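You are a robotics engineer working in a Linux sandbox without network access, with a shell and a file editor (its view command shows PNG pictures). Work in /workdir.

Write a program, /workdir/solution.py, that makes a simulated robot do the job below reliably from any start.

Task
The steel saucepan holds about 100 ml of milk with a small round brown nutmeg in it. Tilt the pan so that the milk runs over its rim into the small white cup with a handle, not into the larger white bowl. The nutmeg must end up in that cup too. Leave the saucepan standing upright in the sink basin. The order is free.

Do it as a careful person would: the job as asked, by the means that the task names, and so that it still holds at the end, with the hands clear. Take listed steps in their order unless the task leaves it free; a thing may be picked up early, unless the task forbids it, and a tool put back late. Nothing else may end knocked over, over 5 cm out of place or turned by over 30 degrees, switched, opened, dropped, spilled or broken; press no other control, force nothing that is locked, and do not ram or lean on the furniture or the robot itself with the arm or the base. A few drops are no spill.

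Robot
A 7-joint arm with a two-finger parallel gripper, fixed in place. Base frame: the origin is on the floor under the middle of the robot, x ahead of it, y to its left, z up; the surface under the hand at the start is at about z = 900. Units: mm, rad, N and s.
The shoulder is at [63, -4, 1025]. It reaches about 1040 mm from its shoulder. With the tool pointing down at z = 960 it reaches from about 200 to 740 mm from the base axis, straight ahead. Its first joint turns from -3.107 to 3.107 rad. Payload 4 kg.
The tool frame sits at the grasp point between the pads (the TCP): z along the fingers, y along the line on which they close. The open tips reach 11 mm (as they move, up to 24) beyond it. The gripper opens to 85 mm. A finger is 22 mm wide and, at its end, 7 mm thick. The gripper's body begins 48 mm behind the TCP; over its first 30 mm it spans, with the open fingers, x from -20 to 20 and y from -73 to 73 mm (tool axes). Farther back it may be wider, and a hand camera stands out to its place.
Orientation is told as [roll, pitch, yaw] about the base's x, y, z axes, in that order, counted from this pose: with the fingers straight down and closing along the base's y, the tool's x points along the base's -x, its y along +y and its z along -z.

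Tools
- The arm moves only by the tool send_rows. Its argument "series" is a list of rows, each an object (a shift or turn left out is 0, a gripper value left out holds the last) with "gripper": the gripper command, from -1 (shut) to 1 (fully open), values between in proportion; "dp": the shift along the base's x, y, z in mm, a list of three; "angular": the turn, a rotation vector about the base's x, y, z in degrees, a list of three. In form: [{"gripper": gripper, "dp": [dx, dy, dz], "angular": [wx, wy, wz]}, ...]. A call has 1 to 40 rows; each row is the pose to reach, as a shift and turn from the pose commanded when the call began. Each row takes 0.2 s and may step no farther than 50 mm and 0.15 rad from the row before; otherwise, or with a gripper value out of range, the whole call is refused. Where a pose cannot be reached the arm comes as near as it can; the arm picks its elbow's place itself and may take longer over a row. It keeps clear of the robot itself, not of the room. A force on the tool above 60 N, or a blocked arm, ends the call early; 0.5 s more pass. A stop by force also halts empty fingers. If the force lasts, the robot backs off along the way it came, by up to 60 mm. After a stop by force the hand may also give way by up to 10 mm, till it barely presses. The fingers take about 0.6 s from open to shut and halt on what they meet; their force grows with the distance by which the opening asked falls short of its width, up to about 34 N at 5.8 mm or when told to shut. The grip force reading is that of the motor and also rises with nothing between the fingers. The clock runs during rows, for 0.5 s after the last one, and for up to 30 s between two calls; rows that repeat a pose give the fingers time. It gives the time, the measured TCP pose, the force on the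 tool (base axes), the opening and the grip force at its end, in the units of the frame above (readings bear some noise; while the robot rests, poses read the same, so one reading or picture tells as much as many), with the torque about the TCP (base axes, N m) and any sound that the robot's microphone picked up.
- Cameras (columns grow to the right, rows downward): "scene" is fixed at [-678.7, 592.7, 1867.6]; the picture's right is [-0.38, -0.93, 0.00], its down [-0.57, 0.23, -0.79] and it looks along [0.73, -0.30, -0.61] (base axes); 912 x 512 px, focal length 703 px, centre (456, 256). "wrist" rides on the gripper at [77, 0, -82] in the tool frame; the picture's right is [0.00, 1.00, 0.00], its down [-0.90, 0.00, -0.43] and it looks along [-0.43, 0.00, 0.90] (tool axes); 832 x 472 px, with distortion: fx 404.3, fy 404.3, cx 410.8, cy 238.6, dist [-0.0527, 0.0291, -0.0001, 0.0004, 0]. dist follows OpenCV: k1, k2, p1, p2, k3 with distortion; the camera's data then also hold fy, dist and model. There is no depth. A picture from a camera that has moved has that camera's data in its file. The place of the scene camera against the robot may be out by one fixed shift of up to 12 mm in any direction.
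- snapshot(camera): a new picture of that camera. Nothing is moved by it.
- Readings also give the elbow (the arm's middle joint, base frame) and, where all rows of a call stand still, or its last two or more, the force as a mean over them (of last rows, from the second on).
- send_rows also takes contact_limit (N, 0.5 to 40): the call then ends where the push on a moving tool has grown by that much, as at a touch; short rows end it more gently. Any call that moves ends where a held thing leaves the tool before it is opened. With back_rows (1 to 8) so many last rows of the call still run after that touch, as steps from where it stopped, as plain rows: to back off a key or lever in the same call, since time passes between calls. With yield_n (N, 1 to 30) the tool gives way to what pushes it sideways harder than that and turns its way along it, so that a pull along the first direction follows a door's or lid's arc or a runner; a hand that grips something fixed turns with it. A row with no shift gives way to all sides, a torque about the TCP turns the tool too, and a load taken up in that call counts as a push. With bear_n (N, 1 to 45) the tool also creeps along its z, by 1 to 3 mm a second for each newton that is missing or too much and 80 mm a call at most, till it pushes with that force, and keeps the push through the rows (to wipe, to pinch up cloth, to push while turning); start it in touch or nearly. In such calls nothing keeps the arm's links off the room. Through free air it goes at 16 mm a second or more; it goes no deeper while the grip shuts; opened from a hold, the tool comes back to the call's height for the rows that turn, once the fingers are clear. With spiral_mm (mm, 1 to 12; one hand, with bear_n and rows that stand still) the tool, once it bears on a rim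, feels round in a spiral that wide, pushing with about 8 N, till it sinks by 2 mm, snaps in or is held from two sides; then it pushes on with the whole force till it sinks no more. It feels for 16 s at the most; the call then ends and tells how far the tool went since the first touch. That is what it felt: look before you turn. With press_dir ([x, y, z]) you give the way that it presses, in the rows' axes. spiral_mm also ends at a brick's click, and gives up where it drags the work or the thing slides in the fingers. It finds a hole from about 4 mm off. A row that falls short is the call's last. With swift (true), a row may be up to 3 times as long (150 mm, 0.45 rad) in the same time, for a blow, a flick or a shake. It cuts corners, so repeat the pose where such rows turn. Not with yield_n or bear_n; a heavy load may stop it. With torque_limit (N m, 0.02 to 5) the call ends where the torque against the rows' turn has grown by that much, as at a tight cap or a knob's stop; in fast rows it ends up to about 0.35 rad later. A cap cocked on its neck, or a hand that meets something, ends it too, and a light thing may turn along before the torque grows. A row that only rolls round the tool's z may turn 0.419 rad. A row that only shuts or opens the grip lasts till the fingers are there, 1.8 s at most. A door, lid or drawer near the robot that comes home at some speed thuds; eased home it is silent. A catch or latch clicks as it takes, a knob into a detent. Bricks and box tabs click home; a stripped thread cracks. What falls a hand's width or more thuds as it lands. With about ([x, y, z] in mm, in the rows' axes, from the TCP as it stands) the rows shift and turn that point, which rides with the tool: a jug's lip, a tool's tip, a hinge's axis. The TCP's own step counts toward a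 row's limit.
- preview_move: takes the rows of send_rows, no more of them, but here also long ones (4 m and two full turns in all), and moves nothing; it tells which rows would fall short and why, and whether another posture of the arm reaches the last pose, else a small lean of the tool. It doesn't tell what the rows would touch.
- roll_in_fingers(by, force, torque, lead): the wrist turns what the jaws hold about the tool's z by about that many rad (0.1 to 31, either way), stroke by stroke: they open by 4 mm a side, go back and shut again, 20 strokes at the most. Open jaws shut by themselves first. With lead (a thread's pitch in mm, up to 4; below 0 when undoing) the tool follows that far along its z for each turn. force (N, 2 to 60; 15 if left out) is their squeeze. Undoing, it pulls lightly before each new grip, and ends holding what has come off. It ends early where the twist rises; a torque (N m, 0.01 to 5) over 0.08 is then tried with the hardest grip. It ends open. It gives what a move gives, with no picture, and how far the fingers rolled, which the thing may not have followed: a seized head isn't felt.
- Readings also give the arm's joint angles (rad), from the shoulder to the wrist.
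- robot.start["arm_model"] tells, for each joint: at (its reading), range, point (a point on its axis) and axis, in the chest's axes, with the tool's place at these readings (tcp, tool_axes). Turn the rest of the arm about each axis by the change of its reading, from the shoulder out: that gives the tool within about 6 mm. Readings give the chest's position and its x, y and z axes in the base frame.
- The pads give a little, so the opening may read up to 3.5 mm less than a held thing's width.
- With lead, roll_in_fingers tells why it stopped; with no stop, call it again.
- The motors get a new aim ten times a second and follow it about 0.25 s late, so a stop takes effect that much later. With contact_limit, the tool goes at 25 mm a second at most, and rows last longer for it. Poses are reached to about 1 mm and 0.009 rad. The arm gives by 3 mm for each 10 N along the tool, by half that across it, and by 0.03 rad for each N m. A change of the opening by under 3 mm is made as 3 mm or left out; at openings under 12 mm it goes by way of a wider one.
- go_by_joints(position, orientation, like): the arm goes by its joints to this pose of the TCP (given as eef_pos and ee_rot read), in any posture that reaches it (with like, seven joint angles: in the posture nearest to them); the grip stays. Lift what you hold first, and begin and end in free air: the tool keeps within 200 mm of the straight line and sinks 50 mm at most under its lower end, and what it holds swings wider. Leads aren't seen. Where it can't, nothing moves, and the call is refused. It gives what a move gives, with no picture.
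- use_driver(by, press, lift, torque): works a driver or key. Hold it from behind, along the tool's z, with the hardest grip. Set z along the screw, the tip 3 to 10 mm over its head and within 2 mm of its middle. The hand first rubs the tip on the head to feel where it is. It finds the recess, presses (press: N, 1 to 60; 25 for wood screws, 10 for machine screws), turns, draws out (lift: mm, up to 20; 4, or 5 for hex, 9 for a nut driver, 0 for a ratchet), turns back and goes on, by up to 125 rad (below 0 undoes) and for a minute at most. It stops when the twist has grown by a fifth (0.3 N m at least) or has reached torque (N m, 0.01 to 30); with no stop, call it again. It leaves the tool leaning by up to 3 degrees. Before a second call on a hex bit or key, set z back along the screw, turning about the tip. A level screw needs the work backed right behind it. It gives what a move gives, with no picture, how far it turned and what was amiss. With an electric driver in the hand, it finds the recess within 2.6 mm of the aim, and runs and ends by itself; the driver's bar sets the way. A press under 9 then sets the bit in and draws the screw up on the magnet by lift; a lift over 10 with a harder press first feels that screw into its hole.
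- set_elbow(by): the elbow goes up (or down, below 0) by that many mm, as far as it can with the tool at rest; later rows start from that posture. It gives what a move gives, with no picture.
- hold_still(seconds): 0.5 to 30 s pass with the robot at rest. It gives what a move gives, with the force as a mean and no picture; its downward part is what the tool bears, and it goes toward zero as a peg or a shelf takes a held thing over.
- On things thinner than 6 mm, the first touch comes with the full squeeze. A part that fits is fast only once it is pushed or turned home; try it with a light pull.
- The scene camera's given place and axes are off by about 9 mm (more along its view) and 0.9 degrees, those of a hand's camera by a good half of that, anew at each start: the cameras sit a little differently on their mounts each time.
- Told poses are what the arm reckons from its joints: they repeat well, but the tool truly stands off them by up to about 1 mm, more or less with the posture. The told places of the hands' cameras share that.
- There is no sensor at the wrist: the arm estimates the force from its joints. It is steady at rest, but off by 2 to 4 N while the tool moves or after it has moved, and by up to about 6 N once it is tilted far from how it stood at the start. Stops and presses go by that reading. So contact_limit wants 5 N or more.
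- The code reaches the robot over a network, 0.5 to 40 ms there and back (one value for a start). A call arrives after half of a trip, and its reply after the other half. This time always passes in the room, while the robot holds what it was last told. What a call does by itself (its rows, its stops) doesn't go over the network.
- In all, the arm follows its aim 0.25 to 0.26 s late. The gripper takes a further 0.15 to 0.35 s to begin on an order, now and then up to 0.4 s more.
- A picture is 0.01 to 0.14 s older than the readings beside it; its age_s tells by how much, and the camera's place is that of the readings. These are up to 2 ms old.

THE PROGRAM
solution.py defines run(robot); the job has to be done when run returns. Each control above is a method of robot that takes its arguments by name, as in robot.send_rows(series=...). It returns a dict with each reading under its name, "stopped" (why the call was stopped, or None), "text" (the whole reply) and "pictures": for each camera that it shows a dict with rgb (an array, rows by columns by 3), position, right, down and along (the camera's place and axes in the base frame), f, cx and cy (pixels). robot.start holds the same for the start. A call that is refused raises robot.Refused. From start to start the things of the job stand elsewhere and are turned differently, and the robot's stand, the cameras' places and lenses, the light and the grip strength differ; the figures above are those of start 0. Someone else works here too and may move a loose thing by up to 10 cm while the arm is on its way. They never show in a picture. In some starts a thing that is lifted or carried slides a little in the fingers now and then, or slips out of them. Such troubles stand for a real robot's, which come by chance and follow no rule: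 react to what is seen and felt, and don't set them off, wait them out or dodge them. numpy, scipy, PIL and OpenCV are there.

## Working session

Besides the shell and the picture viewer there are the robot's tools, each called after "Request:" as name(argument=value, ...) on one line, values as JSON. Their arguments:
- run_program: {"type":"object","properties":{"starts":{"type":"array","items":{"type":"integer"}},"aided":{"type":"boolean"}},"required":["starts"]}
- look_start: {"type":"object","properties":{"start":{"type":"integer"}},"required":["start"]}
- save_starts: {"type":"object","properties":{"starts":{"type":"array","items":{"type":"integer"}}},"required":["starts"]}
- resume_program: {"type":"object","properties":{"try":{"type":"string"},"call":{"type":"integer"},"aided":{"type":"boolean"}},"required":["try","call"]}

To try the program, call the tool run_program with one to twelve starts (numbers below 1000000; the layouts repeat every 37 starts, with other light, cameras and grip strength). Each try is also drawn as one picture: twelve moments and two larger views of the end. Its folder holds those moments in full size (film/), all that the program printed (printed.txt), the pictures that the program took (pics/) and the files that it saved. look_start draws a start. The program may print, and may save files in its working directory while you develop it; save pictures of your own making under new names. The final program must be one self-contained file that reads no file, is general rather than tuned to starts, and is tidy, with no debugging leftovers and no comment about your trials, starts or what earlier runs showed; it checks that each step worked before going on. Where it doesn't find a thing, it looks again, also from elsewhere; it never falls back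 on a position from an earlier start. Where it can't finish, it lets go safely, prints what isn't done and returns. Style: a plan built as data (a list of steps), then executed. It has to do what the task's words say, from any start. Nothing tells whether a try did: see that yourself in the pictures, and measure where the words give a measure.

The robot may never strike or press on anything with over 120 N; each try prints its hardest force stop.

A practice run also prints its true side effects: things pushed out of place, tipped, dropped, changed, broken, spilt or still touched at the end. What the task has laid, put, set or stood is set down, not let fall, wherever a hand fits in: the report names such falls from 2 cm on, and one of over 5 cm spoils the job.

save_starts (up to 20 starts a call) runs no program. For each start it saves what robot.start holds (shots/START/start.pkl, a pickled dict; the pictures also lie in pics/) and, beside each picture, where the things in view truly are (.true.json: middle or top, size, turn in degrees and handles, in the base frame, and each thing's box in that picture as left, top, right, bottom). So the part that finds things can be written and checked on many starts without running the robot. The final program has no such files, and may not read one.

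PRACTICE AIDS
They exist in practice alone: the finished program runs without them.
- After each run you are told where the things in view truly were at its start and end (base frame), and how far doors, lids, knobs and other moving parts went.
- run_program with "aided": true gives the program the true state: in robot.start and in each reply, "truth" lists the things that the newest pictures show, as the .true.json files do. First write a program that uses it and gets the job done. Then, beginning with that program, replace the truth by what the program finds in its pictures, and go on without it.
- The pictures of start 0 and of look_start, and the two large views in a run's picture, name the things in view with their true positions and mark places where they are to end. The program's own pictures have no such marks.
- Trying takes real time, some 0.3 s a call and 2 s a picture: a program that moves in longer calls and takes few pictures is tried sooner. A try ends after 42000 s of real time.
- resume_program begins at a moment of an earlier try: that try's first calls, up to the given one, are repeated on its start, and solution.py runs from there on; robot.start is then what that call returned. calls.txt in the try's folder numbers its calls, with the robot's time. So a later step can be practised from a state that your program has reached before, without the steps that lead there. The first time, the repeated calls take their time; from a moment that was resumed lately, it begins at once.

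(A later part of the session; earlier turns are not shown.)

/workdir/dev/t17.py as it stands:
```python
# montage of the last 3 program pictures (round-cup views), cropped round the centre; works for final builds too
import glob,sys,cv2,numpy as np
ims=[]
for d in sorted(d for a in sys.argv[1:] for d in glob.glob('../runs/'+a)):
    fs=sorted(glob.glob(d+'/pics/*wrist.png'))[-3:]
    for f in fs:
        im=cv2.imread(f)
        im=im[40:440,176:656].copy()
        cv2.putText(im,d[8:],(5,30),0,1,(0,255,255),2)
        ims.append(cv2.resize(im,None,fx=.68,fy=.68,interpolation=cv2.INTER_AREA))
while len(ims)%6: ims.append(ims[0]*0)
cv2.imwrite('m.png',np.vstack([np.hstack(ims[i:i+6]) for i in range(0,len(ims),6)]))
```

Request:
run_program(starts=[200,201,202,203,204,205,206,207,208,209,210,211])

```text
start 200: the program ran to its end; ended at 199 s after 116 calls; force stops 0; side effects: none; picture: runs/034_start200/film.png
truly, at the start (base frame, mm): saucepan middle [350.0, 180.0, 940.0], turned 180.0 degrees; cup middle [462.0, -19.0, 935.0], turned 179.0 degrees; sink bowl inside top [490.0, 540.0, 732.0], turned -90.0 degrees; nutmeg middle [422.0, 180.0, 913.0], turned -90.0 degrees; soap dispenser pump middle [590.0, 40.0, 1058.0], slid to -0.0 (shut 0.0, open 13.0); lid middle [650.0, 140.0, 984.0], turned -90.0 degrees; soap dispenser middle [590.0, 30.0, 968.0], turned -90.0 degrees; honey jar middle [650.0, 140.0, 944.0], turned -90.0 degrees; sponge middle [650.0, 250.0, 916.0]; tap spout middle [647.0, 540.0, 1174.0], turned to 0.0 degrees (shut 0.0, open 60.0)
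truly, at the end (base frame, mm): saucepan middle [472.0, 533.0, 772.0], turned -109.0 degrees; cup middle [462.0, -19.0, 935.0], turned 179.0 degrees; sink bowl inside top [490.0, 540.0, 732.0], turned -90.0 degrees; soap dispenser pump middle [590.0, 40.0, 1058.0], slid to -0.0 (shut 0.0, open 13.0); soap dispenser middle [590.0, 30.0, 968.0], turned -90.0 degrees; lid middle [650.0, 140.0, 984.0], turned -90.0 degrees; honey jar middle [650.0, 140.0, 944.0], turned -90.0 degrees; sponge middle [650.0, 250.0, 916.0]; bowl middle [550.0, -221.0, 949.0], turned -90.0 degrees; cutlery drawer middle [423.0, -34.0, 767.0], slid to 0.0 (shut 0.0, open 343.0)
truly, parts that move: soap dispenser pump slides from 0 (shut) to 13 (open) mm: -0 at the start, -0 to -0 on the way, -0 at the end; tap spout turns from 0 (shut) to 60 (open) degrees: 0 at the start, 0 to 0 on the way, 0 at the end; cutlery drawer slides from 0 (shut) to 343 (open) mm: 0 at the start, 0 to 0 on the way, 0 at the end; tap lever turns from 0 (shut) to 40 (open) degrees: 0 at the start, 0 to 0 on the way, 0 at the end; left sink door turns from 0 (shut) to 100 (open) degrees: 0 at the start, 0 to 0 on the way, 0 at the end; right sink door turns from 0 (shut) to 100 (open) degrees: 0 at the start, 0 to 0 on the way, 0 at the end
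Done: the milk and the nutmeg are poured, and the pan stands in the sink.

start 201: the program ran to its end; ended at 202 s after 119 calls; force stops 0; side effects: none; picture: runs/034_start201/film.png
truly, at the start (base frame, mm): saucepan middle [300.0, 180.0, 940.0], turned 180.0 degrees; cup middle [416.0, -70.0, 935.0], turned -162.0 degrees; sink bowl inside top [440.0, 540.0, 732.0], turned -90.0 degrees; nutmeg middle [372.0, 180.0, 913.0], turned -90.0 degrees; bowl middle [500.0, -221.0, 949.0], turned -90.0 degrees; soap dispenser pump middle [540.0, 40.0, 1058.0], slid to -0.0 (shut 0.0, open 13.0); glass middle [485.0, -320.0, 964.0], turned -90.0 degrees; soap dispenser middle [540.0, 30.0, 968.0], turned -90.0 degrees; glass middle [485.0, -405.0, 964.0], turned -90.0 degrees; draining tray middle [560.0, -305.0, 917.0], turned -90.0 degrees; glass middle [615.0, -320.0, 964.0], turned -90.0 degrees; glass middle [615.0, -405.0, 964.0], turned -90.0 degrees; lid middle [600.0, 140.0, 984.0], turned -90.0 degrees
truly, at the end (base frame, mm): saucepan middle [416.0, 532.0, 772.0], turned -111.0 degrees; cup middle [416.0, -71.0, 935.0], turned -162.0 degrees; sink bowl inside top [440.0, 540.0, 732.0], turned -90.0 degrees; soap dispenser pump middle [540.0, 40.0, 1058.0], slid to -0.0 (shut 0.0, open 13.0); soap dispenser middle [540.0, 30.0, 968.0], turned -90.0 degrees; lid middle [600.0, 140.0, 984.0], turned -90.0 degrees; honey jar middle [600.0, 140.0, 944.0], turned -90.0 degrees; bowl middle [500.0, -221.0, 949.0], turned -90.0 degrees; sponge middle [600.0, 250.0, 916.0]; draining tray middle [560.0, -305.0, 917.0], turned -90.0 degrees
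truly, parts that move: soap dispenser pump slides from 0 (shut) to 13 (open) mm: -0 at the start, -0 to -0 on the way, -0 at the end; tap spout turns from 0 (shut) to 60 (open) degrees: 0 at the start, 0 to 0 on the way, 0 at the end; tap lever turns from 0 (shut) to 40 (open) degrees: 0 at the start, 0 to 0 on the way, 0 at the end
Done: the milk and the nutmeg are poured, and the pan stands in the sink.

start 202: the program ran to its end; ended at 252 s after 154 calls; force stops 0; side effects: none; picture: runs/034_start202/film.png
truly, at the start (base frame, mm): saucepan middle [350.0, 180.0, 940.0], turned 180.0 degrees; cup middle [357.0, -19.0, 935.0], turned -77.0 degrees; sink bowl inside top [490.0, 540.0, 732.0], turned -90.0 degrees; nutmeg middle [422.0, 180.0, 913.0], turned -90.0 degrees; soap dispenser pump middle [590.0, 40.0, 1058.0], slid to -0.0 (shut 0.0, open 13.0); lid middle [650.0, 140.0, 984.0], turned -90.0 degrees; soap dispenser middle [590.0, 30.0, 968.0], turned -90.0 degrees; honey jar middle [650.0, 140.0, 944.0], turned -90.0 degrees; sponge middle [650.0, 250.0, 916.0]; tap spout middle [647.0, 540.0, 1174.0], turned to 0.0 degrees (shut 0.0, open 60.0)
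truly, at the end (base frame, mm): saucepan middle [470.0, 533.0, 772.0], turned -110.0 degrees; cup middle [357.0, -19.0, 935.0], turned -77.0 degrees; sink bowl inside top [490.0, 540.0, 732.0], turned -90.0 degrees; soap dispenser pump middle [590.0, 40.0, 1058.0], slid to -0.0 (shut 0.0, open 13.0); soap dispenser middle [590.0, 30.0, 968.0], turned -90.0 degrees; lid middle [650.0, 140.0, 984.0], turned -90.0 degrees; honey jar middle [650.0, 140.0, 944.0], turned -90.0 degrees; sponge middle [650.0, 250.0, 916.0]
truly, parts that move: soap dispenser pump slides from 0 (shut) to 13 (open) mm: -0 at the start, -0 to -0 on the way, -0 at the end; tap spout turns from 0 (shut) to 60 (open) degrees: 0 at the start, 0 to 0 on the way, 0 at the end; tap lever turns from 0 (shut) to 40 (open) degrees: 0 at the start, 0 to 0 on the way, 0 at the end; hob power key slides from 0 (shut) to 2 (open) mm: -0 at the start, -0 to -0 on the way, -0 at the end; hob minus key slides from 0 (shut) to 2 (open) mm: -0 at the start, -0 to -0 on the way, -0 at the end
Could not stand the pan in the sink: the pan has slid far in the fingers.
Done: the milk and the nutmeg are poured, and the pan stands in the sink.

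start 203: the program ran to its end; ended at 203 s after 121 calls; force stops 0; side effects: none; picture: runs/034_start203/film.png
truly, at the start (base frame, mm): saucepan middle [400.0, 180.0, 940.0], turned 180.0 degrees; cup middle [449.0, -17.0, 935.0], turned -4.0 degrees; sink bowl inside top [540.0, 540.0, 732.0], turned -90.0 degrees; nutmeg middle [472.0, 180.0, 913.0], turned -90.0 degrees; soap dispenser pump middle [640.0, 40.0, 1058.0], slid to -0.0 (shut 0.0, open 13.0); bowl middle [600.0, -221.0, 949.0], turned -90.0 degrees; glass middle [585.0, -320.0, 964.0], turned -90.0 degrees; soap dispenser middle [640.0, 30.0, 968.0], turned -90.0 degrees; hob power key middle [230.0, -414.0, 906.0], slid to -0.0 (shut 0.0, open 2.0); glass middle [585.0, -405.0, 964.0], turned -90.0 degrees; cutlery drawer middle [473.0, -34.0, 767.0], slid to 0.0 (shut 0.0, open 343.0); draining tray middle [660.0, -305.0, 917.0], turned -90.0 degrees
truly, at the end (base frame, mm): saucepan middle [519.0, 534.0, 772.0], turned -110.0 degrees; cup middle [449.0, -17.0, 935.0], turned -4.0 degrees; sink bowl inside top [540.0, 540.0, 732.0], turned -90.0 degrees; soap dispenser pump middle [640.0, 40.0, 1058.0], slid to -0.0 (shut 0.0, open 13.0); soap dispenser middle [640.0, 30.0, 968.0], turned -90.0 degrees; lid middle [700.0, 140.0, 984.0], turned -90.0 degrees; honey jar middle [700.0, 140.0, 944.0], turned -90.0 degrees; sponge middle [700.0, 250.0, 916.0]; bowl middle [600.0, -221.0, 949.0], turned -90.0 degrees
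truly, parts that move: soap dispenser pump slides from 0 (shut) to 13 (open) mm: -0 at the start, -0 to -0 on the way, -0 at the end; hob power key slides from 0 (shut) to 2 (open) mm: -0 at the start, -0 to -0 on the way, -0 at the end; cutlery drawer slides from 0 (shut) to 343 (open) mm: 0 at the start, 0 to 0 on the way, 0 at the end; tap spout turns from 0 (shut) to 60 (open) degrees: 0 at the start, 0 to 0 on the way, 0 at the end; hob minus key slides from 0 (shut) to 2 (open) mm: -0 at the start, -0 to -0 on the way, -0 at the end; hob plus key slides from 0 (shut) to 2 (open) mm: -0 at the start, -0 to -0 on the way, -0 at the end
Done: the milk and the nutmeg are poured, and the pan stands in the sink.

start 204: the program ran to its end; ended at 200 s after 115 calls; force stops 0; side effects: none; picture: runs/034_start204/film.png
truly, at the start (base frame, mm): saucepan middle [300.0, 180.0, 940.0], turned 180.0 degrees; cup middle [435.0, -61.0, 935.0], turned -171.0 degrees; sink bowl inside top [440.0, 540.0, 732.0], turned -90.0 degrees; nutmeg middle [372.0, 180.0, 913.0], turned -90.0 degrees; pink cloth middle [202.0, 579.0, 908.0], its own corners [[172.0, 760.0, 903.0], [175.0, 402.0, 903.0], [175.0, 401.0, 909.0], [174.0, 754.0, 909.0]], 60% lying open
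truly, at the end (base frame, mm): saucepan middle [419.0, 534.0, 772.0], turned -111.0 degrees; cup middle [435.0, -61.0, 935.0], turned -171.0 degrees; soap dispenser pump middle [540.0, 40.0, 1058.0], slid to -0.0 (shut 0.0, open 13.0); soap dispenser middle [540.0, 30.0, 968.0], turned -90.0 degrees; lid middle [600.0, 140.0, 984.0], turned -90.0 degrees; honey jar middle [600.0, 140.0, 944.0], turned -90.0 degrees; bowl middle [500.0, -221.0, 949.0], turned -90.0 degrees; sponge middle [600.0, 250.0, 916.0]; draining tray middle [560.0, -305.0, 917.0], turned -90.0 degrees
truly, parts that move: soap dispenser pump slides from 0 (shut) to 13 (open) mm: -0 at the start, -0 to -0 on the way, -0 at the end; tap spout turns from 0 (shut) to 60 (open) degrees: 0 at the start, 0 to 0 on the way, 0 at the end; tap lever turns from 0 (shut) to 40 (open) degrees: 0 at the start, 0 to 0 on the way, 0 at the end
Done: the milk and the nutmeg are poured, and the pan stands in the sink.

start 205: the program ran to its end; ended at 204 s after 120 calls; force stops 0; side effects: none; picture: runs/034_start205/film.png
truly, at the start (base frame, mm): saucepan middle [350.0, 130.0, 940.0], turned 180.0 degrees; cup middle [346.0, -127.0, 935.0], turned -116.0 degrees; sink bowl inside top [490.0, 490.0, 732.0], turned -90.0 degrees; nutmeg middle [421.0, 130.0, 913.0], turned -90.0 degrees; soap dispenser pump middle [590.0, -10.0, 1058.0], slid to -0.0 (shut 0.0, open 13.0); bowl middle [550.0, -271.0, 949.0], turned -90.0 degrees; glass middle [535.0, -370.0, 964.0], turned -90.0 degrees; soap dispenser middle [590.0, -20.0, 968.0], turned -90.0 degrees; glass middle [535.0, -455.0, 964.0], turned -90.0 degrees
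truly, at the end (base frame, mm): saucepan middle [466.0, 481.0, 772.0], turned -110.0 degrees; cup middle [346.0, -127.0, 935.0], turned -116.0 degrees; sink bowl inside top [490.0, 490.0, 732.0], turned -90.0 degrees; soap dispenser pump middle [590.0, -10.0, 1058.0], slid to -0.0 (shut 0.0, open 13.0); soap dispenser middle [590.0, -20.0, 968.0], turned -90.0 degrees; lid middle [650.0, 90.0, 984.0], turned -90.0 degrees; honey jar middle [650.0, 90.0, 944.0], turned -90.0 degrees
truly, parts that move: soap dispenser pump slides from 0 (shut) to 13 (open) mm: -0 at the start, -0 to -0 on the way, -0 at the end; tap spout turns from 0 (shut) to 60 (open) degrees: 0 at the start, 0 to 0 on the way, 0 at the end; tap lever turns from 0 (shut) to 40 (open) degrees: 0 at the start, 0 to 0 on the way, 0 at the end; hob power key slides from 0 (shut) to 2 (open) mm: -0 at the start, -0 to -0 on the way, -0 at the end; hob minus key slides from 0 (shut) to 2 (open) mm: -0 at the start, -0 to -0 on the way, -0 at the end
Done: the milk and the nutmeg are poured, and the pan stands in the sink.

start 206: the program ran to its end; ended at 189 s after 115 calls; force stops 0; side effects: none; picture: runs/034_start206/film.png
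truly, at the start (base frame, mm): saucepan middle [350.0, 180.0, 940.0], turned -180.0 degrees; cup middle [491.0, 41.0, 935.0], turned -12.0 degrees; sink bowl inside top [490.0, 540.0, 732.0], turned -90.0 degrees; nutmeg middle [421.0, 180.0, 913.0], turned -90.0 degrees; pink cloth middle [252.0, 579.0, 908.0], its own corners [[222.0, 760.0, 903.0], [225.0, 402.0, 903.0], [225.0, 401.0, 909.0], [224.0, 754.0, 909.0]], 60% lying open
truly, at the end (base frame, mm): saucepan middle [469.0, 538.0, 772.0], turned -110.0 degrees; cup middle [491.0, 41.0, 935.0], turned -12.0 degrees; sink bowl inside top [490.0, 540.0, 732.0], turned -90.0 degrees; soap dispenser pump middle [590.0, 40.0, 1058.0], slid to -0.0 (shut 0.0, open 13.0); lid middle [650.0, 140.0, 984.0], turned -90.0 degrees; soap dispenser middle [590.0, 30.0, 968.0], turned -90.0 degrees; honey jar middle [650.0, 140.0, 944.0], turned -90.0 degrees; sponge middle [650.0, 250.0, 916.0]
truly, parts that move: soap dispenser pump slides from 0 (shut) to 13 (open) mm: -0 at the start, -0 to -0 on the way, -0 at the end; tap spout turns from 0 (shut) to 60 (open) degrees: 0 at the start, 0 to 0 on the way, 0 at the end; tap lever turns from 0 (shut) to 40 (open) degrees: 0 at the start, 0 to 0 on the way, 0 at the end
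Done: the milk and the nutmeg are poured, and the pan stands in the sink.

start 207: the program ran to its end; ended at 193 s after 117 calls; force stops 0; side effects: none; picture: runs/034_start207/film.png
truly, at the start (base frame, mm): saucepan middle [350.0, 180.0, 940.0], turned 180.0 degrees; cup middle [440.0, 3.0, 935.0], turned 13.0 degrees; sink bowl inside top [490.0, 540.0, 732.0], turned -90.0 degrees; nutmeg middle [422.0, 180.0, 913.0], turned -90.0 degrees; soap dispenser pump middle [590.0, 40.0, 1058.0], slid to -0.0 (shut 0.0, open 13.0); soap dispenser middle [590.0, 30.0, 968.0], turned -90.0 degrees; lid middle [650.0, 140.0, 984.0], turned -90.0 degrees; bowl middle [550.0, -221.0, 949.0], turned -90.0 degrees; honey jar middle [650.0, 140.0, 944.0], turned -90.0 degrees; glass middle [535.0, -320.0, 964.0], turned -90.0 degrees
truly, at the end (base frame, mm): saucepan middle [466.0, 532.0, 772.0], turned -110.0 degrees; cup middle [440.0, 3.0, 935.0], turned 13.0 degrees; sink bowl inside top [490.0, 540.0, 732.0], turned -90.0 degrees; soap dispenser pump middle [590.0, 40.0, 1058.0], slid to -0.0 (shut 0.0, open 13.0); soap dispenser middle [590.0, 30.0, 968.0], turned -90.0 degrees; lid middle [650.0, 140.0, 984.0], turned -90.0 degrees; honey jar middle [650.0, 140.0, 944.0], turned -90.0 degrees; sponge middle [650.0, 250.0, 916.0]; bowl middle [550.0, -221.0, 949.0], turned -90.0 degrees
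truly, parts that move: soap dispenser pump slides from 0 (shut) to 13 (open) mm: -0 at the start, -0 to -0 on the way, -0 at the end; tap spout turns from 0 (shut) to 60 (open) degrees: 0 at the start, 0 to 0 on the way, 0 at the end; tap lever turns from 0 (shut) to 40 (open) degrees: 0 at the start, 0 to 0 on the way, 0 at the end; hob power key slides from 0 (shut) to 2 (open) mm: -0 at the start, -0 to -0 on the way, -0 at the end; hob minus key slides from 0 (shut) to 2 (open) mm: -0 at the start, -0 to -0 on the way, -0 at the end; hob plus key slides from 0 (shut) to 2 (open) mm: -0 at the start, -0 to -0 on the way, -0 at the end; paper roll turns from 0 (shut) to 360 (open) degrees: 0 at the start, 0 to 0 on the way, 0 at the end
Done: the milk and the nutmeg are poured, and the pan stands in the sink.

start 208: the program ran to its end; ended at 198 s after 117 calls; force stops 0; side effects: none; picture: runs/034_start208/film.png
truly, at the start (base frame, mm): saucepan middle [350.0, 180.0, 940.0], turned 180.0 degrees; cup middle [404.0, -83.0, 935.0], turned 140.0 degrees; sink bowl inside top [490.0, 540.0, 732.0], turned -90.0 degrees; nutmeg middle [422.0, 180.0, 913.0], turned -90.0 degrees; soap dispenser pump middle [590.0, 40.0, 1058.0], slid to -0.0 (shut 0.0, open 13.0); lid middle [650.0, 140.0, 984.0], turned -90.0 degrees; pink cloth middle [252.0, 579.0, 908.0], its own corners [[222.0, 760.0, 903.0], [225.0, 402.0, 903.0], [225.0, 401.0, 909.0], [224.0, 754.0, 909.0]], 60% lying open
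truly, at the end (base frame, mm): saucepan middle [468.0, 539.0, 772.0], turned -110.0 degrees; cup middle [404.0, -83.0, 935.0], turned 140.0 degrees; sink bowl inside top [490.0, 540.0, 732.0], turned -90.0 degrees; soap dispenser pump middle [590.0, 40.0, 1058.0], slid to -0.0 (shut 0.0, open 13.0); soap dispenser middle [590.0, 30.0, 968.0], turned -90.0 degrees; bowl middle [550.0, -221.0, 949.0], turned -90.0 degrees; lid middle [650.0, 140.0, 984.0], turned -90.0 degrees; honey jar middle [650.0, 140.0, 944.0], turned -90.0 degrees; glass middle [535.0, -320.0, 964.0], turned -90.0 degrees; sponge middle [650.0, 250.0, 916.0]
truly, parts that move: soap dispenser pump slides from 0 (shut) to 13 (open) mm: -0 at the start, -0 to -0 on the way, -0 at the end; tap spout turns from 0 (shut) to 60 (open) degrees: 0 at the start, 0 to 0 on the way, 0 at the end; tap lever turns from 0 (shut) to 40 (open) degrees: 0 at the start, 0 to 0 on the way, 0 at the end; hob power key slides from 0 (shut) to 2 (open) mm: -0 at the start, -0 to -0 on the way, -0 at the end; hob minus key slides from 0 (shut) to 2 (open) mm: -0 at the start, -0 to -0 on the way, -0 at the end
Done: the milk and the nutmeg are poured, and the pan stands in the sink.

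start 209: the program ran to its end; ended at 210 s after 125 calls; force stops 0; side effects: none; picture: runs/034_start209/film.png
truly, at the start (base frame, mm): saucepan middle [400.0, 230.0, 940.0], turned -180.0 degrees; cup middle [400.0, -30.0, 935.0], turned -118.0 degrees; sink bowl inside top [540.0, 590.0, 732.0], turned -90.0 degrees; nutmeg middle [471.0, 230.0, 913.0], turned -90.0 degrees; soap dispenser pump middle [640.0, 90.0, 1058.0], slid to -0.0 (shut 0.0, open 13.0); soap dispenser middle [640.0, 80.0, 968.0], turned -90.0 degrees; lid middle [700.0, 190.0, 984.0], turned -90.0 degrees; bowl middle [600.0, -171.0, 949.0], turned -90.0 degrees; honey jar middle [700.0, 190.0, 944.0], turned -90.0 degrees
truly, at the end (base frame, mm): saucepan middle [526.0, 582.0, 772.0], turned -110.0 degrees; cup middle [400.0, -30.0, 935.0], turned -118.0 degrees; soap dispenser pump middle [640.0, 90.0, 1058.0], slid to -0.0 (shut 0.0, open 13.0); soap dispenser middle [640.0, 80.0, 968.0], turned -90.0 degrees; lid middle [700.0, 190.0, 984.0], turned -90.0 degrees; bowl middle [600.0, -171.0, 949.0], turned -90.0 degrees; honey jar middle [700.0, 190.0, 944.0], turned -90.0 degrees
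truly, parts that move: soap dispenser pump slides from 0 (shut) to 13 (open) mm: -0 at the start, -0 to -0 on the way, -0 at the end; tap spout turns from 0 (shut) to 60 (open) degrees: 0 at the start, 0 to 0 on the way, 0 at the end; hob power key slides from 0 (shut) to 2 (open) mm: -0 at the start, -0 to -0 on the way, -0 at the end; hob minus key slides from 0 (shut) to 2 (open) mm: -0 at the start, -0 to -0 on the way, -0 at the end
Done: the milk and the nutmeg are poured, and the pan stands in the sink.

start 210: the program ran to its end; ended at 201 s after 120 calls; force stops 0; side effects: none; picture: runs/034_start210/film.png
truly, at the start (base frame, mm): saucepan middle [400.0, 230.0, 940.0], turned 180.0 degrees; cup middle [480.0, 66.0, 935.0], turned 141.0 degrees; sink bowl inside top [540.0, 590.0, 732.0], turned -90.0 degrees; nutmeg middle [472.0, 230.0, 913.0], turned -90.0 degrees; pink cloth middle [302.0, 629.0, 908.0], its own corners [[272.0, 810.0, 903.0], [275.0, 452.0, 903.0], [275.0, 451.0, 909.0], [275.0, 804.0, 909.0]], 60% lying open
truly, at the end (base frame, mm): saucepan middle [519.0, 585.0, 772.0], turned -109.0 degrees; cup middle [480.0, 66.0, 935.0], turned 141.0 degrees; sink bowl inside top [540.0, 590.0, 732.0], turned -90.0 degrees; soap dispenser pump middle [640.0, 90.0, 1058.0], slid to -0.0 (shut 0.0, open 13.0); soap dispenser middle [640.0, 80.0, 968.0], turned -90.0 degrees; lid middle [700.0, 190.0, 984.0], turned -90.0 degrees; honey jar middle [700.0, 190.0, 944.0], turned -90.0 degrees; sponge middle [700.0, 300.0, 916.0]
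truly, parts that move: soap dispenser pump slides from 0 (shut) to 13 (open) mm: -0 at the start, -0 to -0 on the way, -0 at the end; tap spout turns from 0 (shut) to 60 (open) degrees: 0 at the start, 0 to 0 on the way, 0 at the end; tap lever turns from 0 (shut) to 40 (open) degrees: 0 at the start, 0 to 0 on the way, 0 at the end; hob power key slides from 0 (shut) to 2 (open) mm: -0 at the start, -0 to -0 on the way, -0 at the end; paper roll turns from 0 (shut) to 360 (open) degrees: 0 at the start, 0 to 0 on the way, 0 at the end
Done: the milk and the nutmeg are poured, and the pan stands in the sink.

start 211: the program ran to its end; ended at 266 s after 153 calls; force stops 0; side effects: none; picture: runs/034_start211/film.png
truly, at the start (base frame, mm): saucepan middle [300.0, 230.0, 940.0], turned -180.0 degrees; cup middle [308.0, -32.0, 935.0], turned 28.0 degrees; sink bowl inside top [440.0, 590.0, 732.0], turned -90.0 degrees; nutmeg middle [371.0, 230.0, 913.0], turned -90.0 degrees; soap dispenser pump middle [540.0, 90.0, 1058.0], slid to -0.0 (shut 0.0, open 13.0); soap dispenser middle [540.0, 80.0, 968.0], turned -90.0 degrees; lid middle [600.0, 190.0, 984.0], turned -90.0 degrees; honey jar middle [600.0, 190.0, 944.0], turned -90.0 degrees; bowl middle [500.0, -171.0, 949.0], turned -90.0 degrees; sponge middle [600.0, 300.0, 916.0]; cutlery drawer middle [373.0, 16.0, 767.0], slid to 0.0 (shut 0.0, open 343.0); glass middle [485.0, -270.0, 964.0], turned -90.0 degrees
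truly, at the end (base frame, mm): saucepan middle [422.0, 586.0, 772.0], turned -111.0 degrees; cup middle [308.0, -32.0, 935.0], turned 28.0 degrees; soap dispenser pump middle [540.0, 90.0, 1058.0], slid to -0.0 (shut 0.0, open 13.0); soap dispenser middle [540.0, 80.0, 968.0], turned -90.0 degrees; cutlery drawer middle [373.0, 16.0, 767.0], slid to 0.0 (shut 0.0, open 343.0); bowl middle [500.0, -171.0, 949.0], turned -90.0 degrees; lid middle [600.0, 190.0, 984.0], turned -90.0 degrees; honey jar middle [600.0, 190.0, 944.0], turned -90.0 degrees
truly, parts that move: soap dispenser pump slides from 0 (shut) to 13 (open) mm: -0 at the start, -0 to -0 on the way, -0 at the end; cutlery drawer slides from 0 (shut) to 343 (open) mm: 0 at the start, 0 to 0 on the way, 0 at the end; tap spout turns from 0 (shut) to 60 (open) degrees: 0 at the start, 0 to 0 on the way, 0 at the end; tap lever turns from 0 (shut) to 40 (open) degrees: 0 at the start, 0 to 0 on the way, 0 at the end; hob power key slides from 0 (shut) to 2 (open) mm: -0 at the start, -0 to -0 on the way, -0 at the end; hob one zone key slides from 0 (shut) to 2 (open) mm: -0 at the start, -0 to -0 on the way, -0 at the end; hob minus key slides from 0 (shut) to 2 (open) mm: -0 at the start, -0 to -0 on the way, -0 at the end; second drawer slides from 0 (shut) to 343 (open) mm: 0 at the start, 0 to 0 on the way, 0 at the end
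Could not stand the pan in the sink: the pan has slid far in the fingers.
Done: the milk and the nutmeg are poured, and the pan stands in the sink.
```

```bash
cd /workdir/dev && python3 t17.py '034*'
```

```text
(no output)
```

View /workdir/dev/m.png

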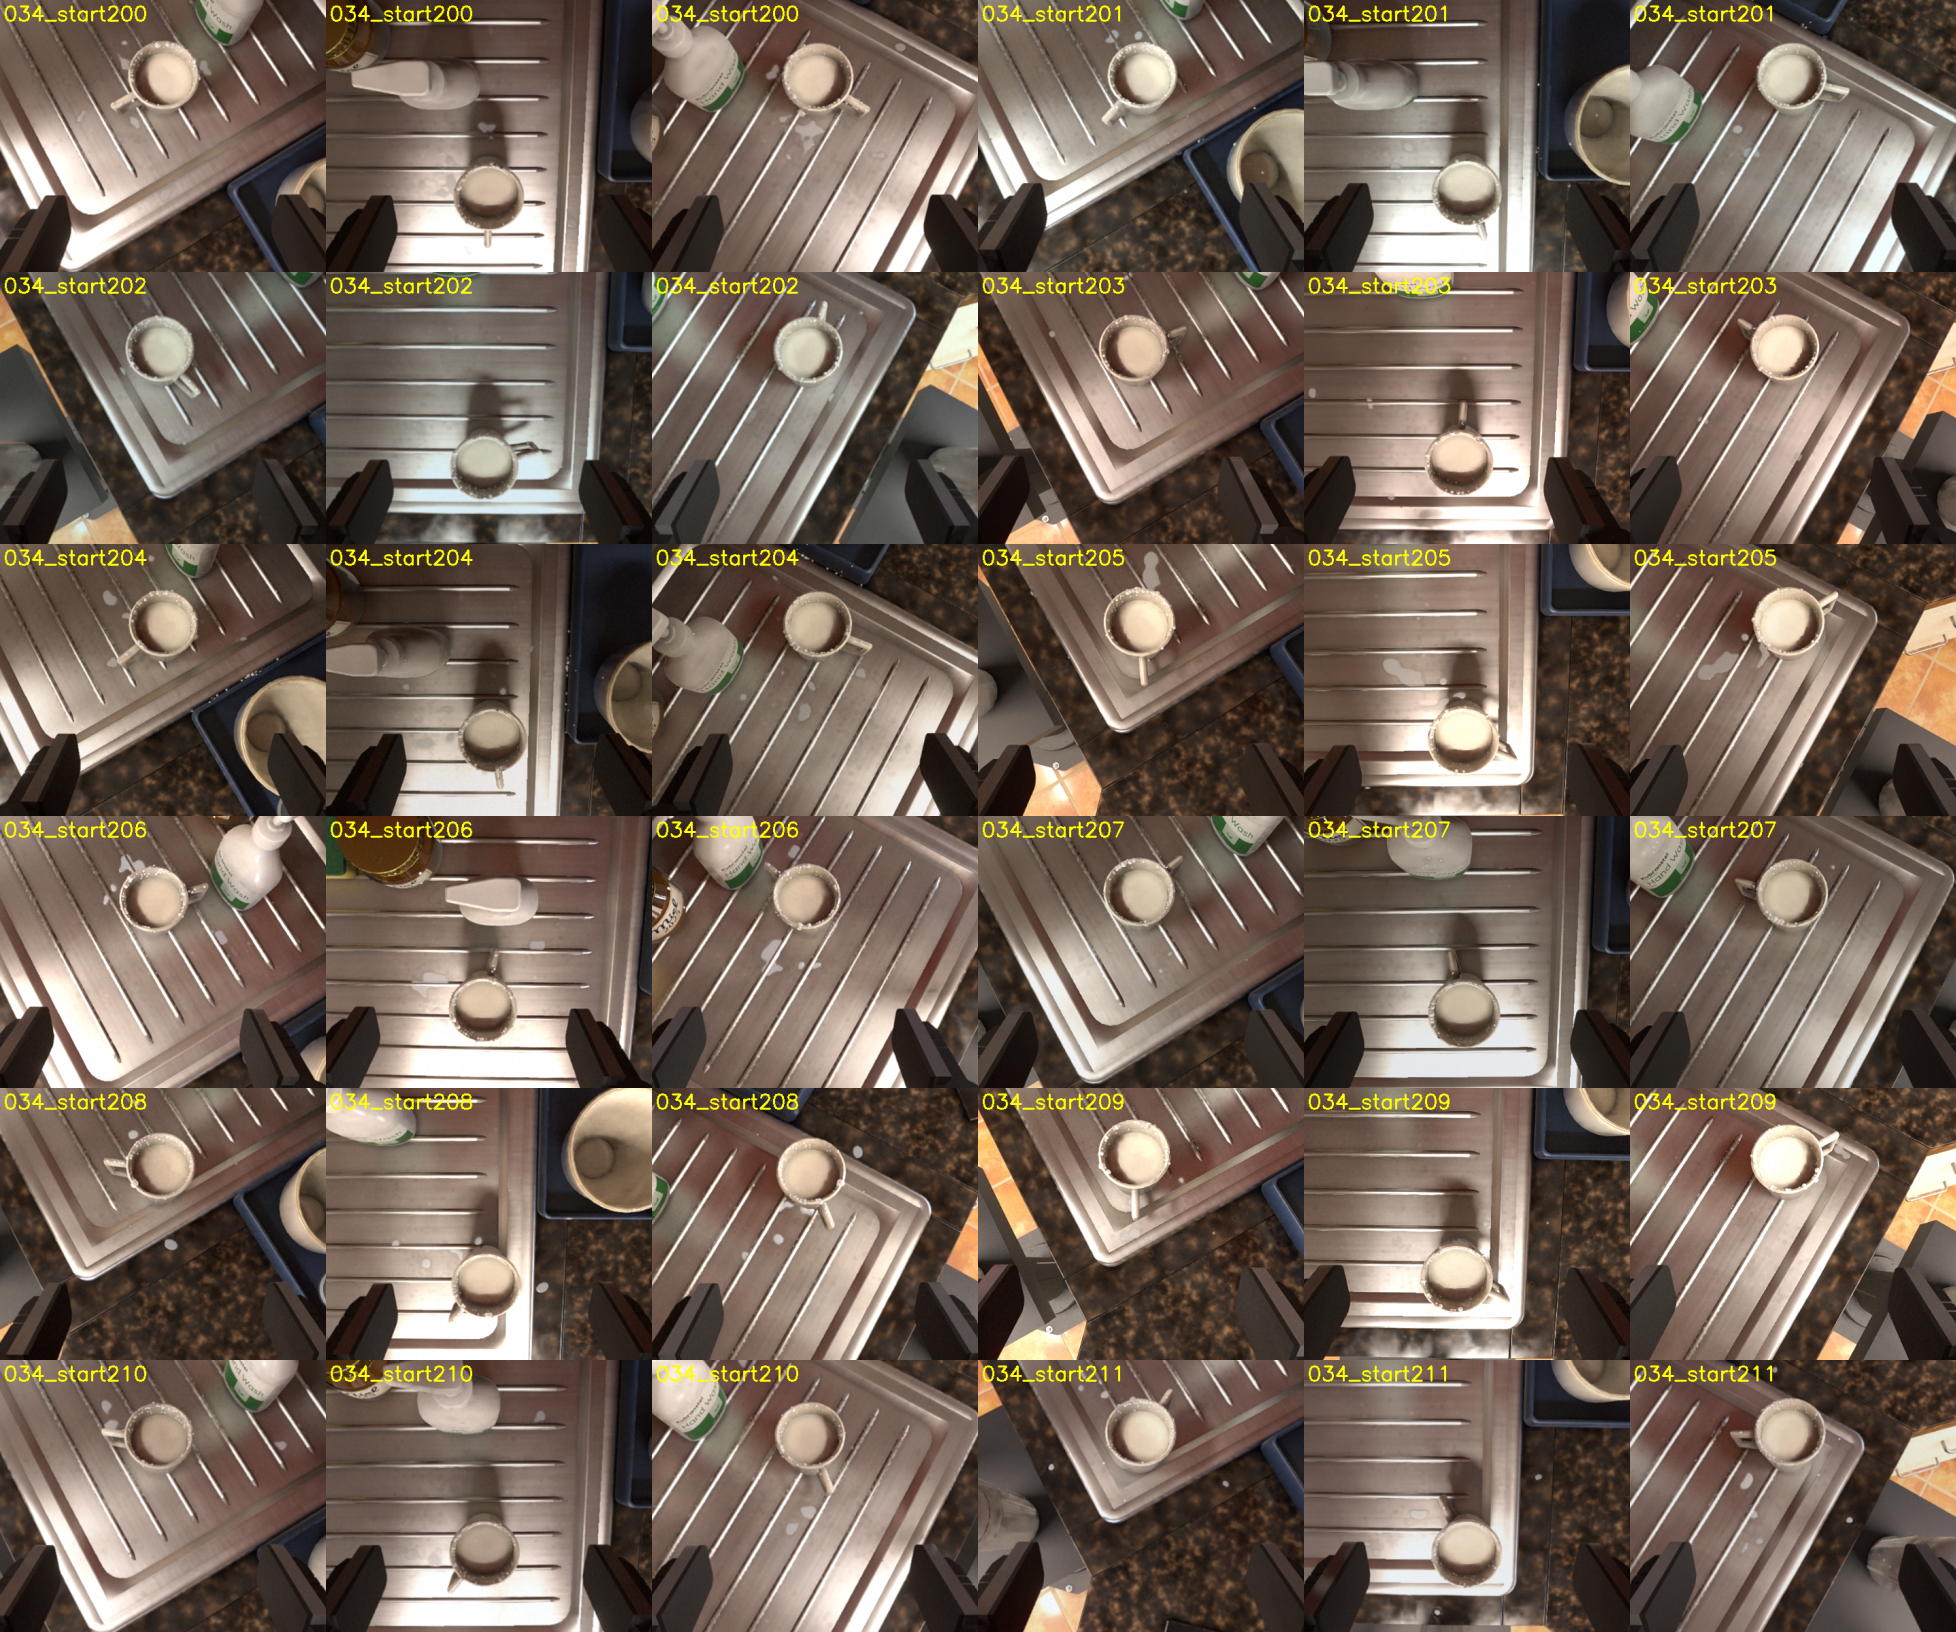

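```bash
cd /workdir/dev && cat > t19.py <<'EOF'
# montage of the picture of the pan in the sink (5th last picture)
import glob,sys,cv2,numpy as np
ims=[]
for d in sorted(d for a in sys.argv[1:] for d in glob.glob('../runs/'+a)):
    im=cv2.imread(sorted(glob.glob(d+'/pics/*wrist.png'))[-5])[40:440,176:656].copy()
    cv2.putText(im,d[8:],(5,30),0,1,(0,255,255),2)
    ims.append(cv2.resize(im,None,fx=.6,fy=.6,interpolation=cv2.INTER_AREA))
while len(ims)%6: ims.append(ims[0]*0)
cv2.imwrite('m.png',np.vstack([np.hstack(ims[i:i+6]) for i in range(0,len(ims),6)]))
EOF
python3 t19.py '034*'
```

```text
(no output)
```

View /workdir/dev/m.png

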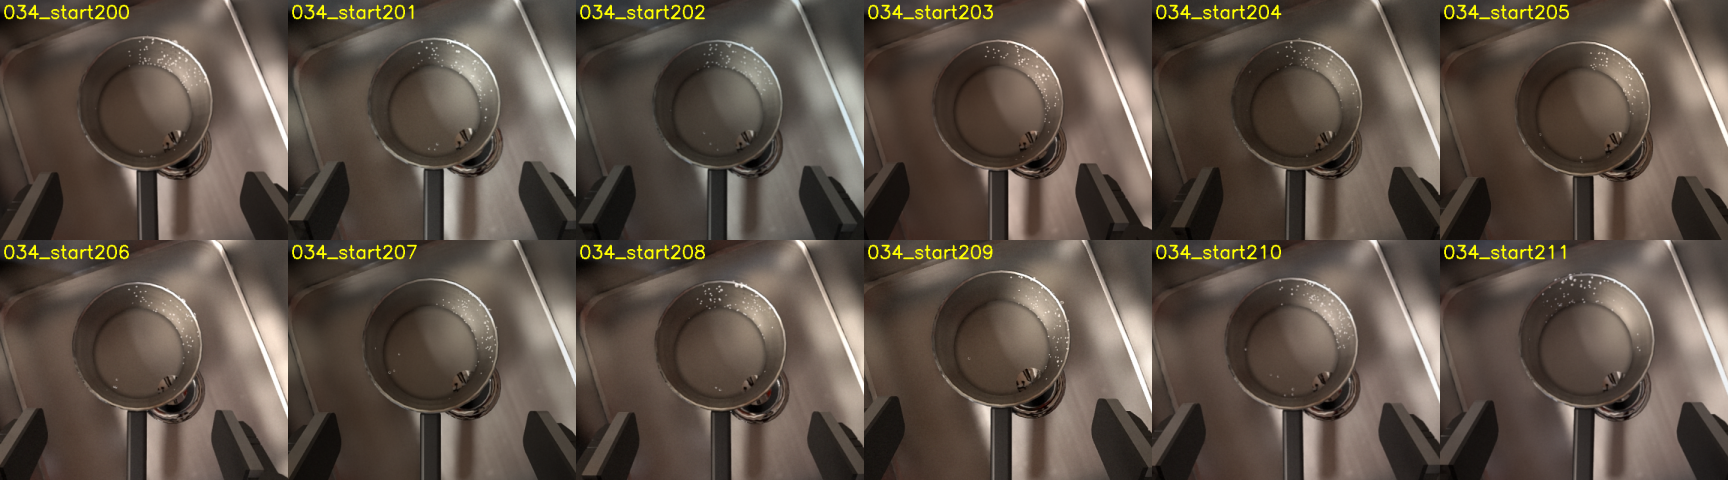

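View /workdir/runs/034_start202/film.png

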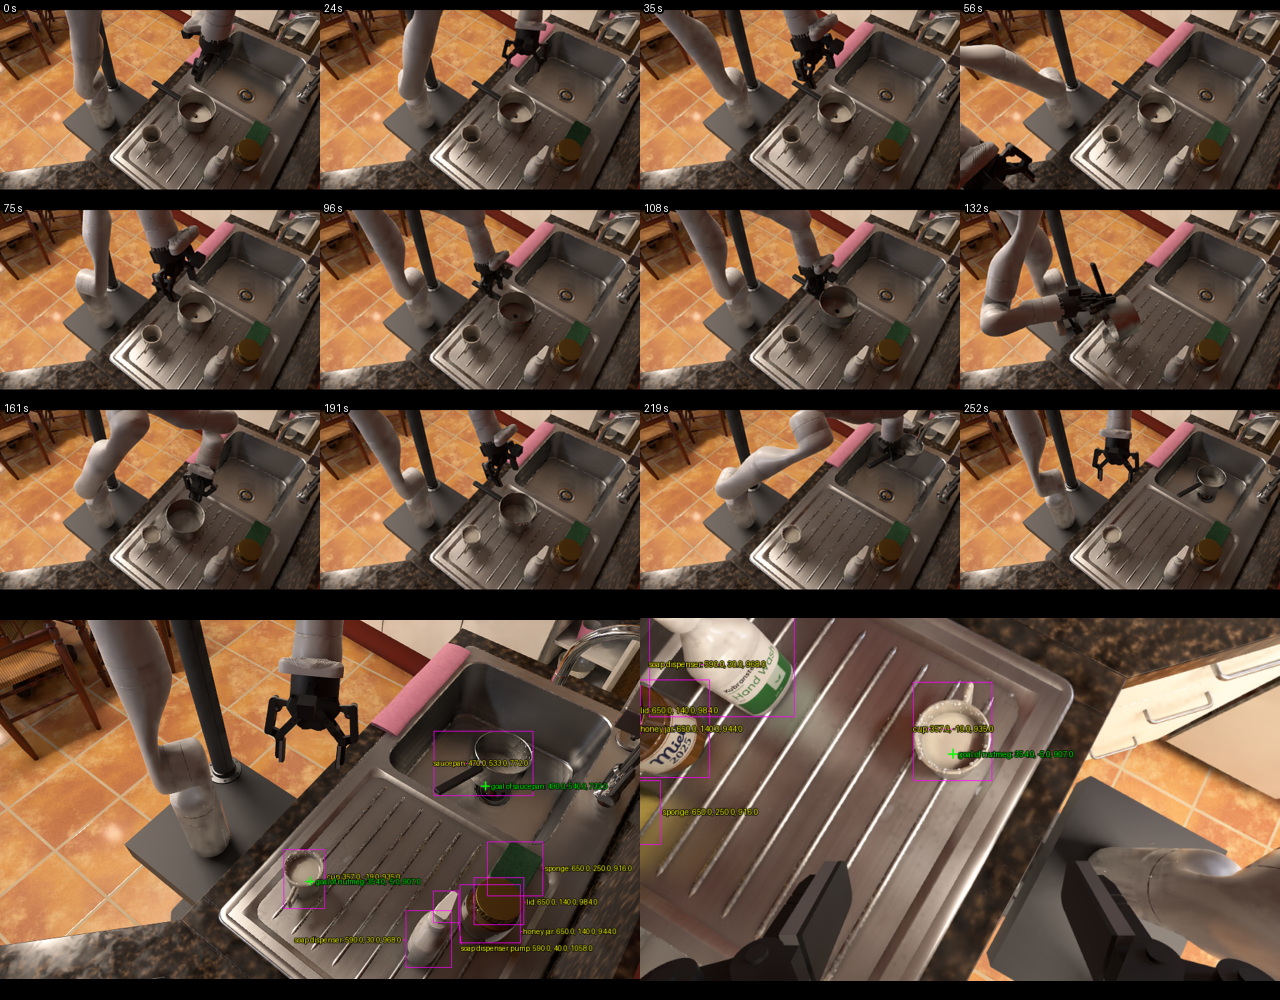

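```bash
cd /workdir && ls runs/018_start7/pics | tail -4; cat dev/t15.py; cat dev/main.py dev/hook.py > solution.py
```

```text
142_wrist.json
142_wrist.png
144_wrist.json
144_wrist.png
import pickle,glob,sys,numpy as np,os
for d in sorted(d for a in sys.argv[1:] for d in glob.glob('../runs/'+a)):
    fs=sorted(glob.glob(d+'/snap*check_milk.pkl'))
    if not fs: print(d[8:],'-'); continue
    T={t['name']:t for f in fs for t in pickle.load(open(f,'rb'))['truth']}
    if 'nutmeg' not in T: print(d[8:],'no truth'); continue
    y=np.radians(T['cup']['yaw']); c=np.array(T['cup']['centre'][:2])-15.5*np.array([np.cos(y),np.sin(y)])
    r=np.linalg.norm(T['nutmeg']['centre'][:2]-c)
    print(d[8:],'in' if r<26 else 'MISS',round(r),end=' | ')
```

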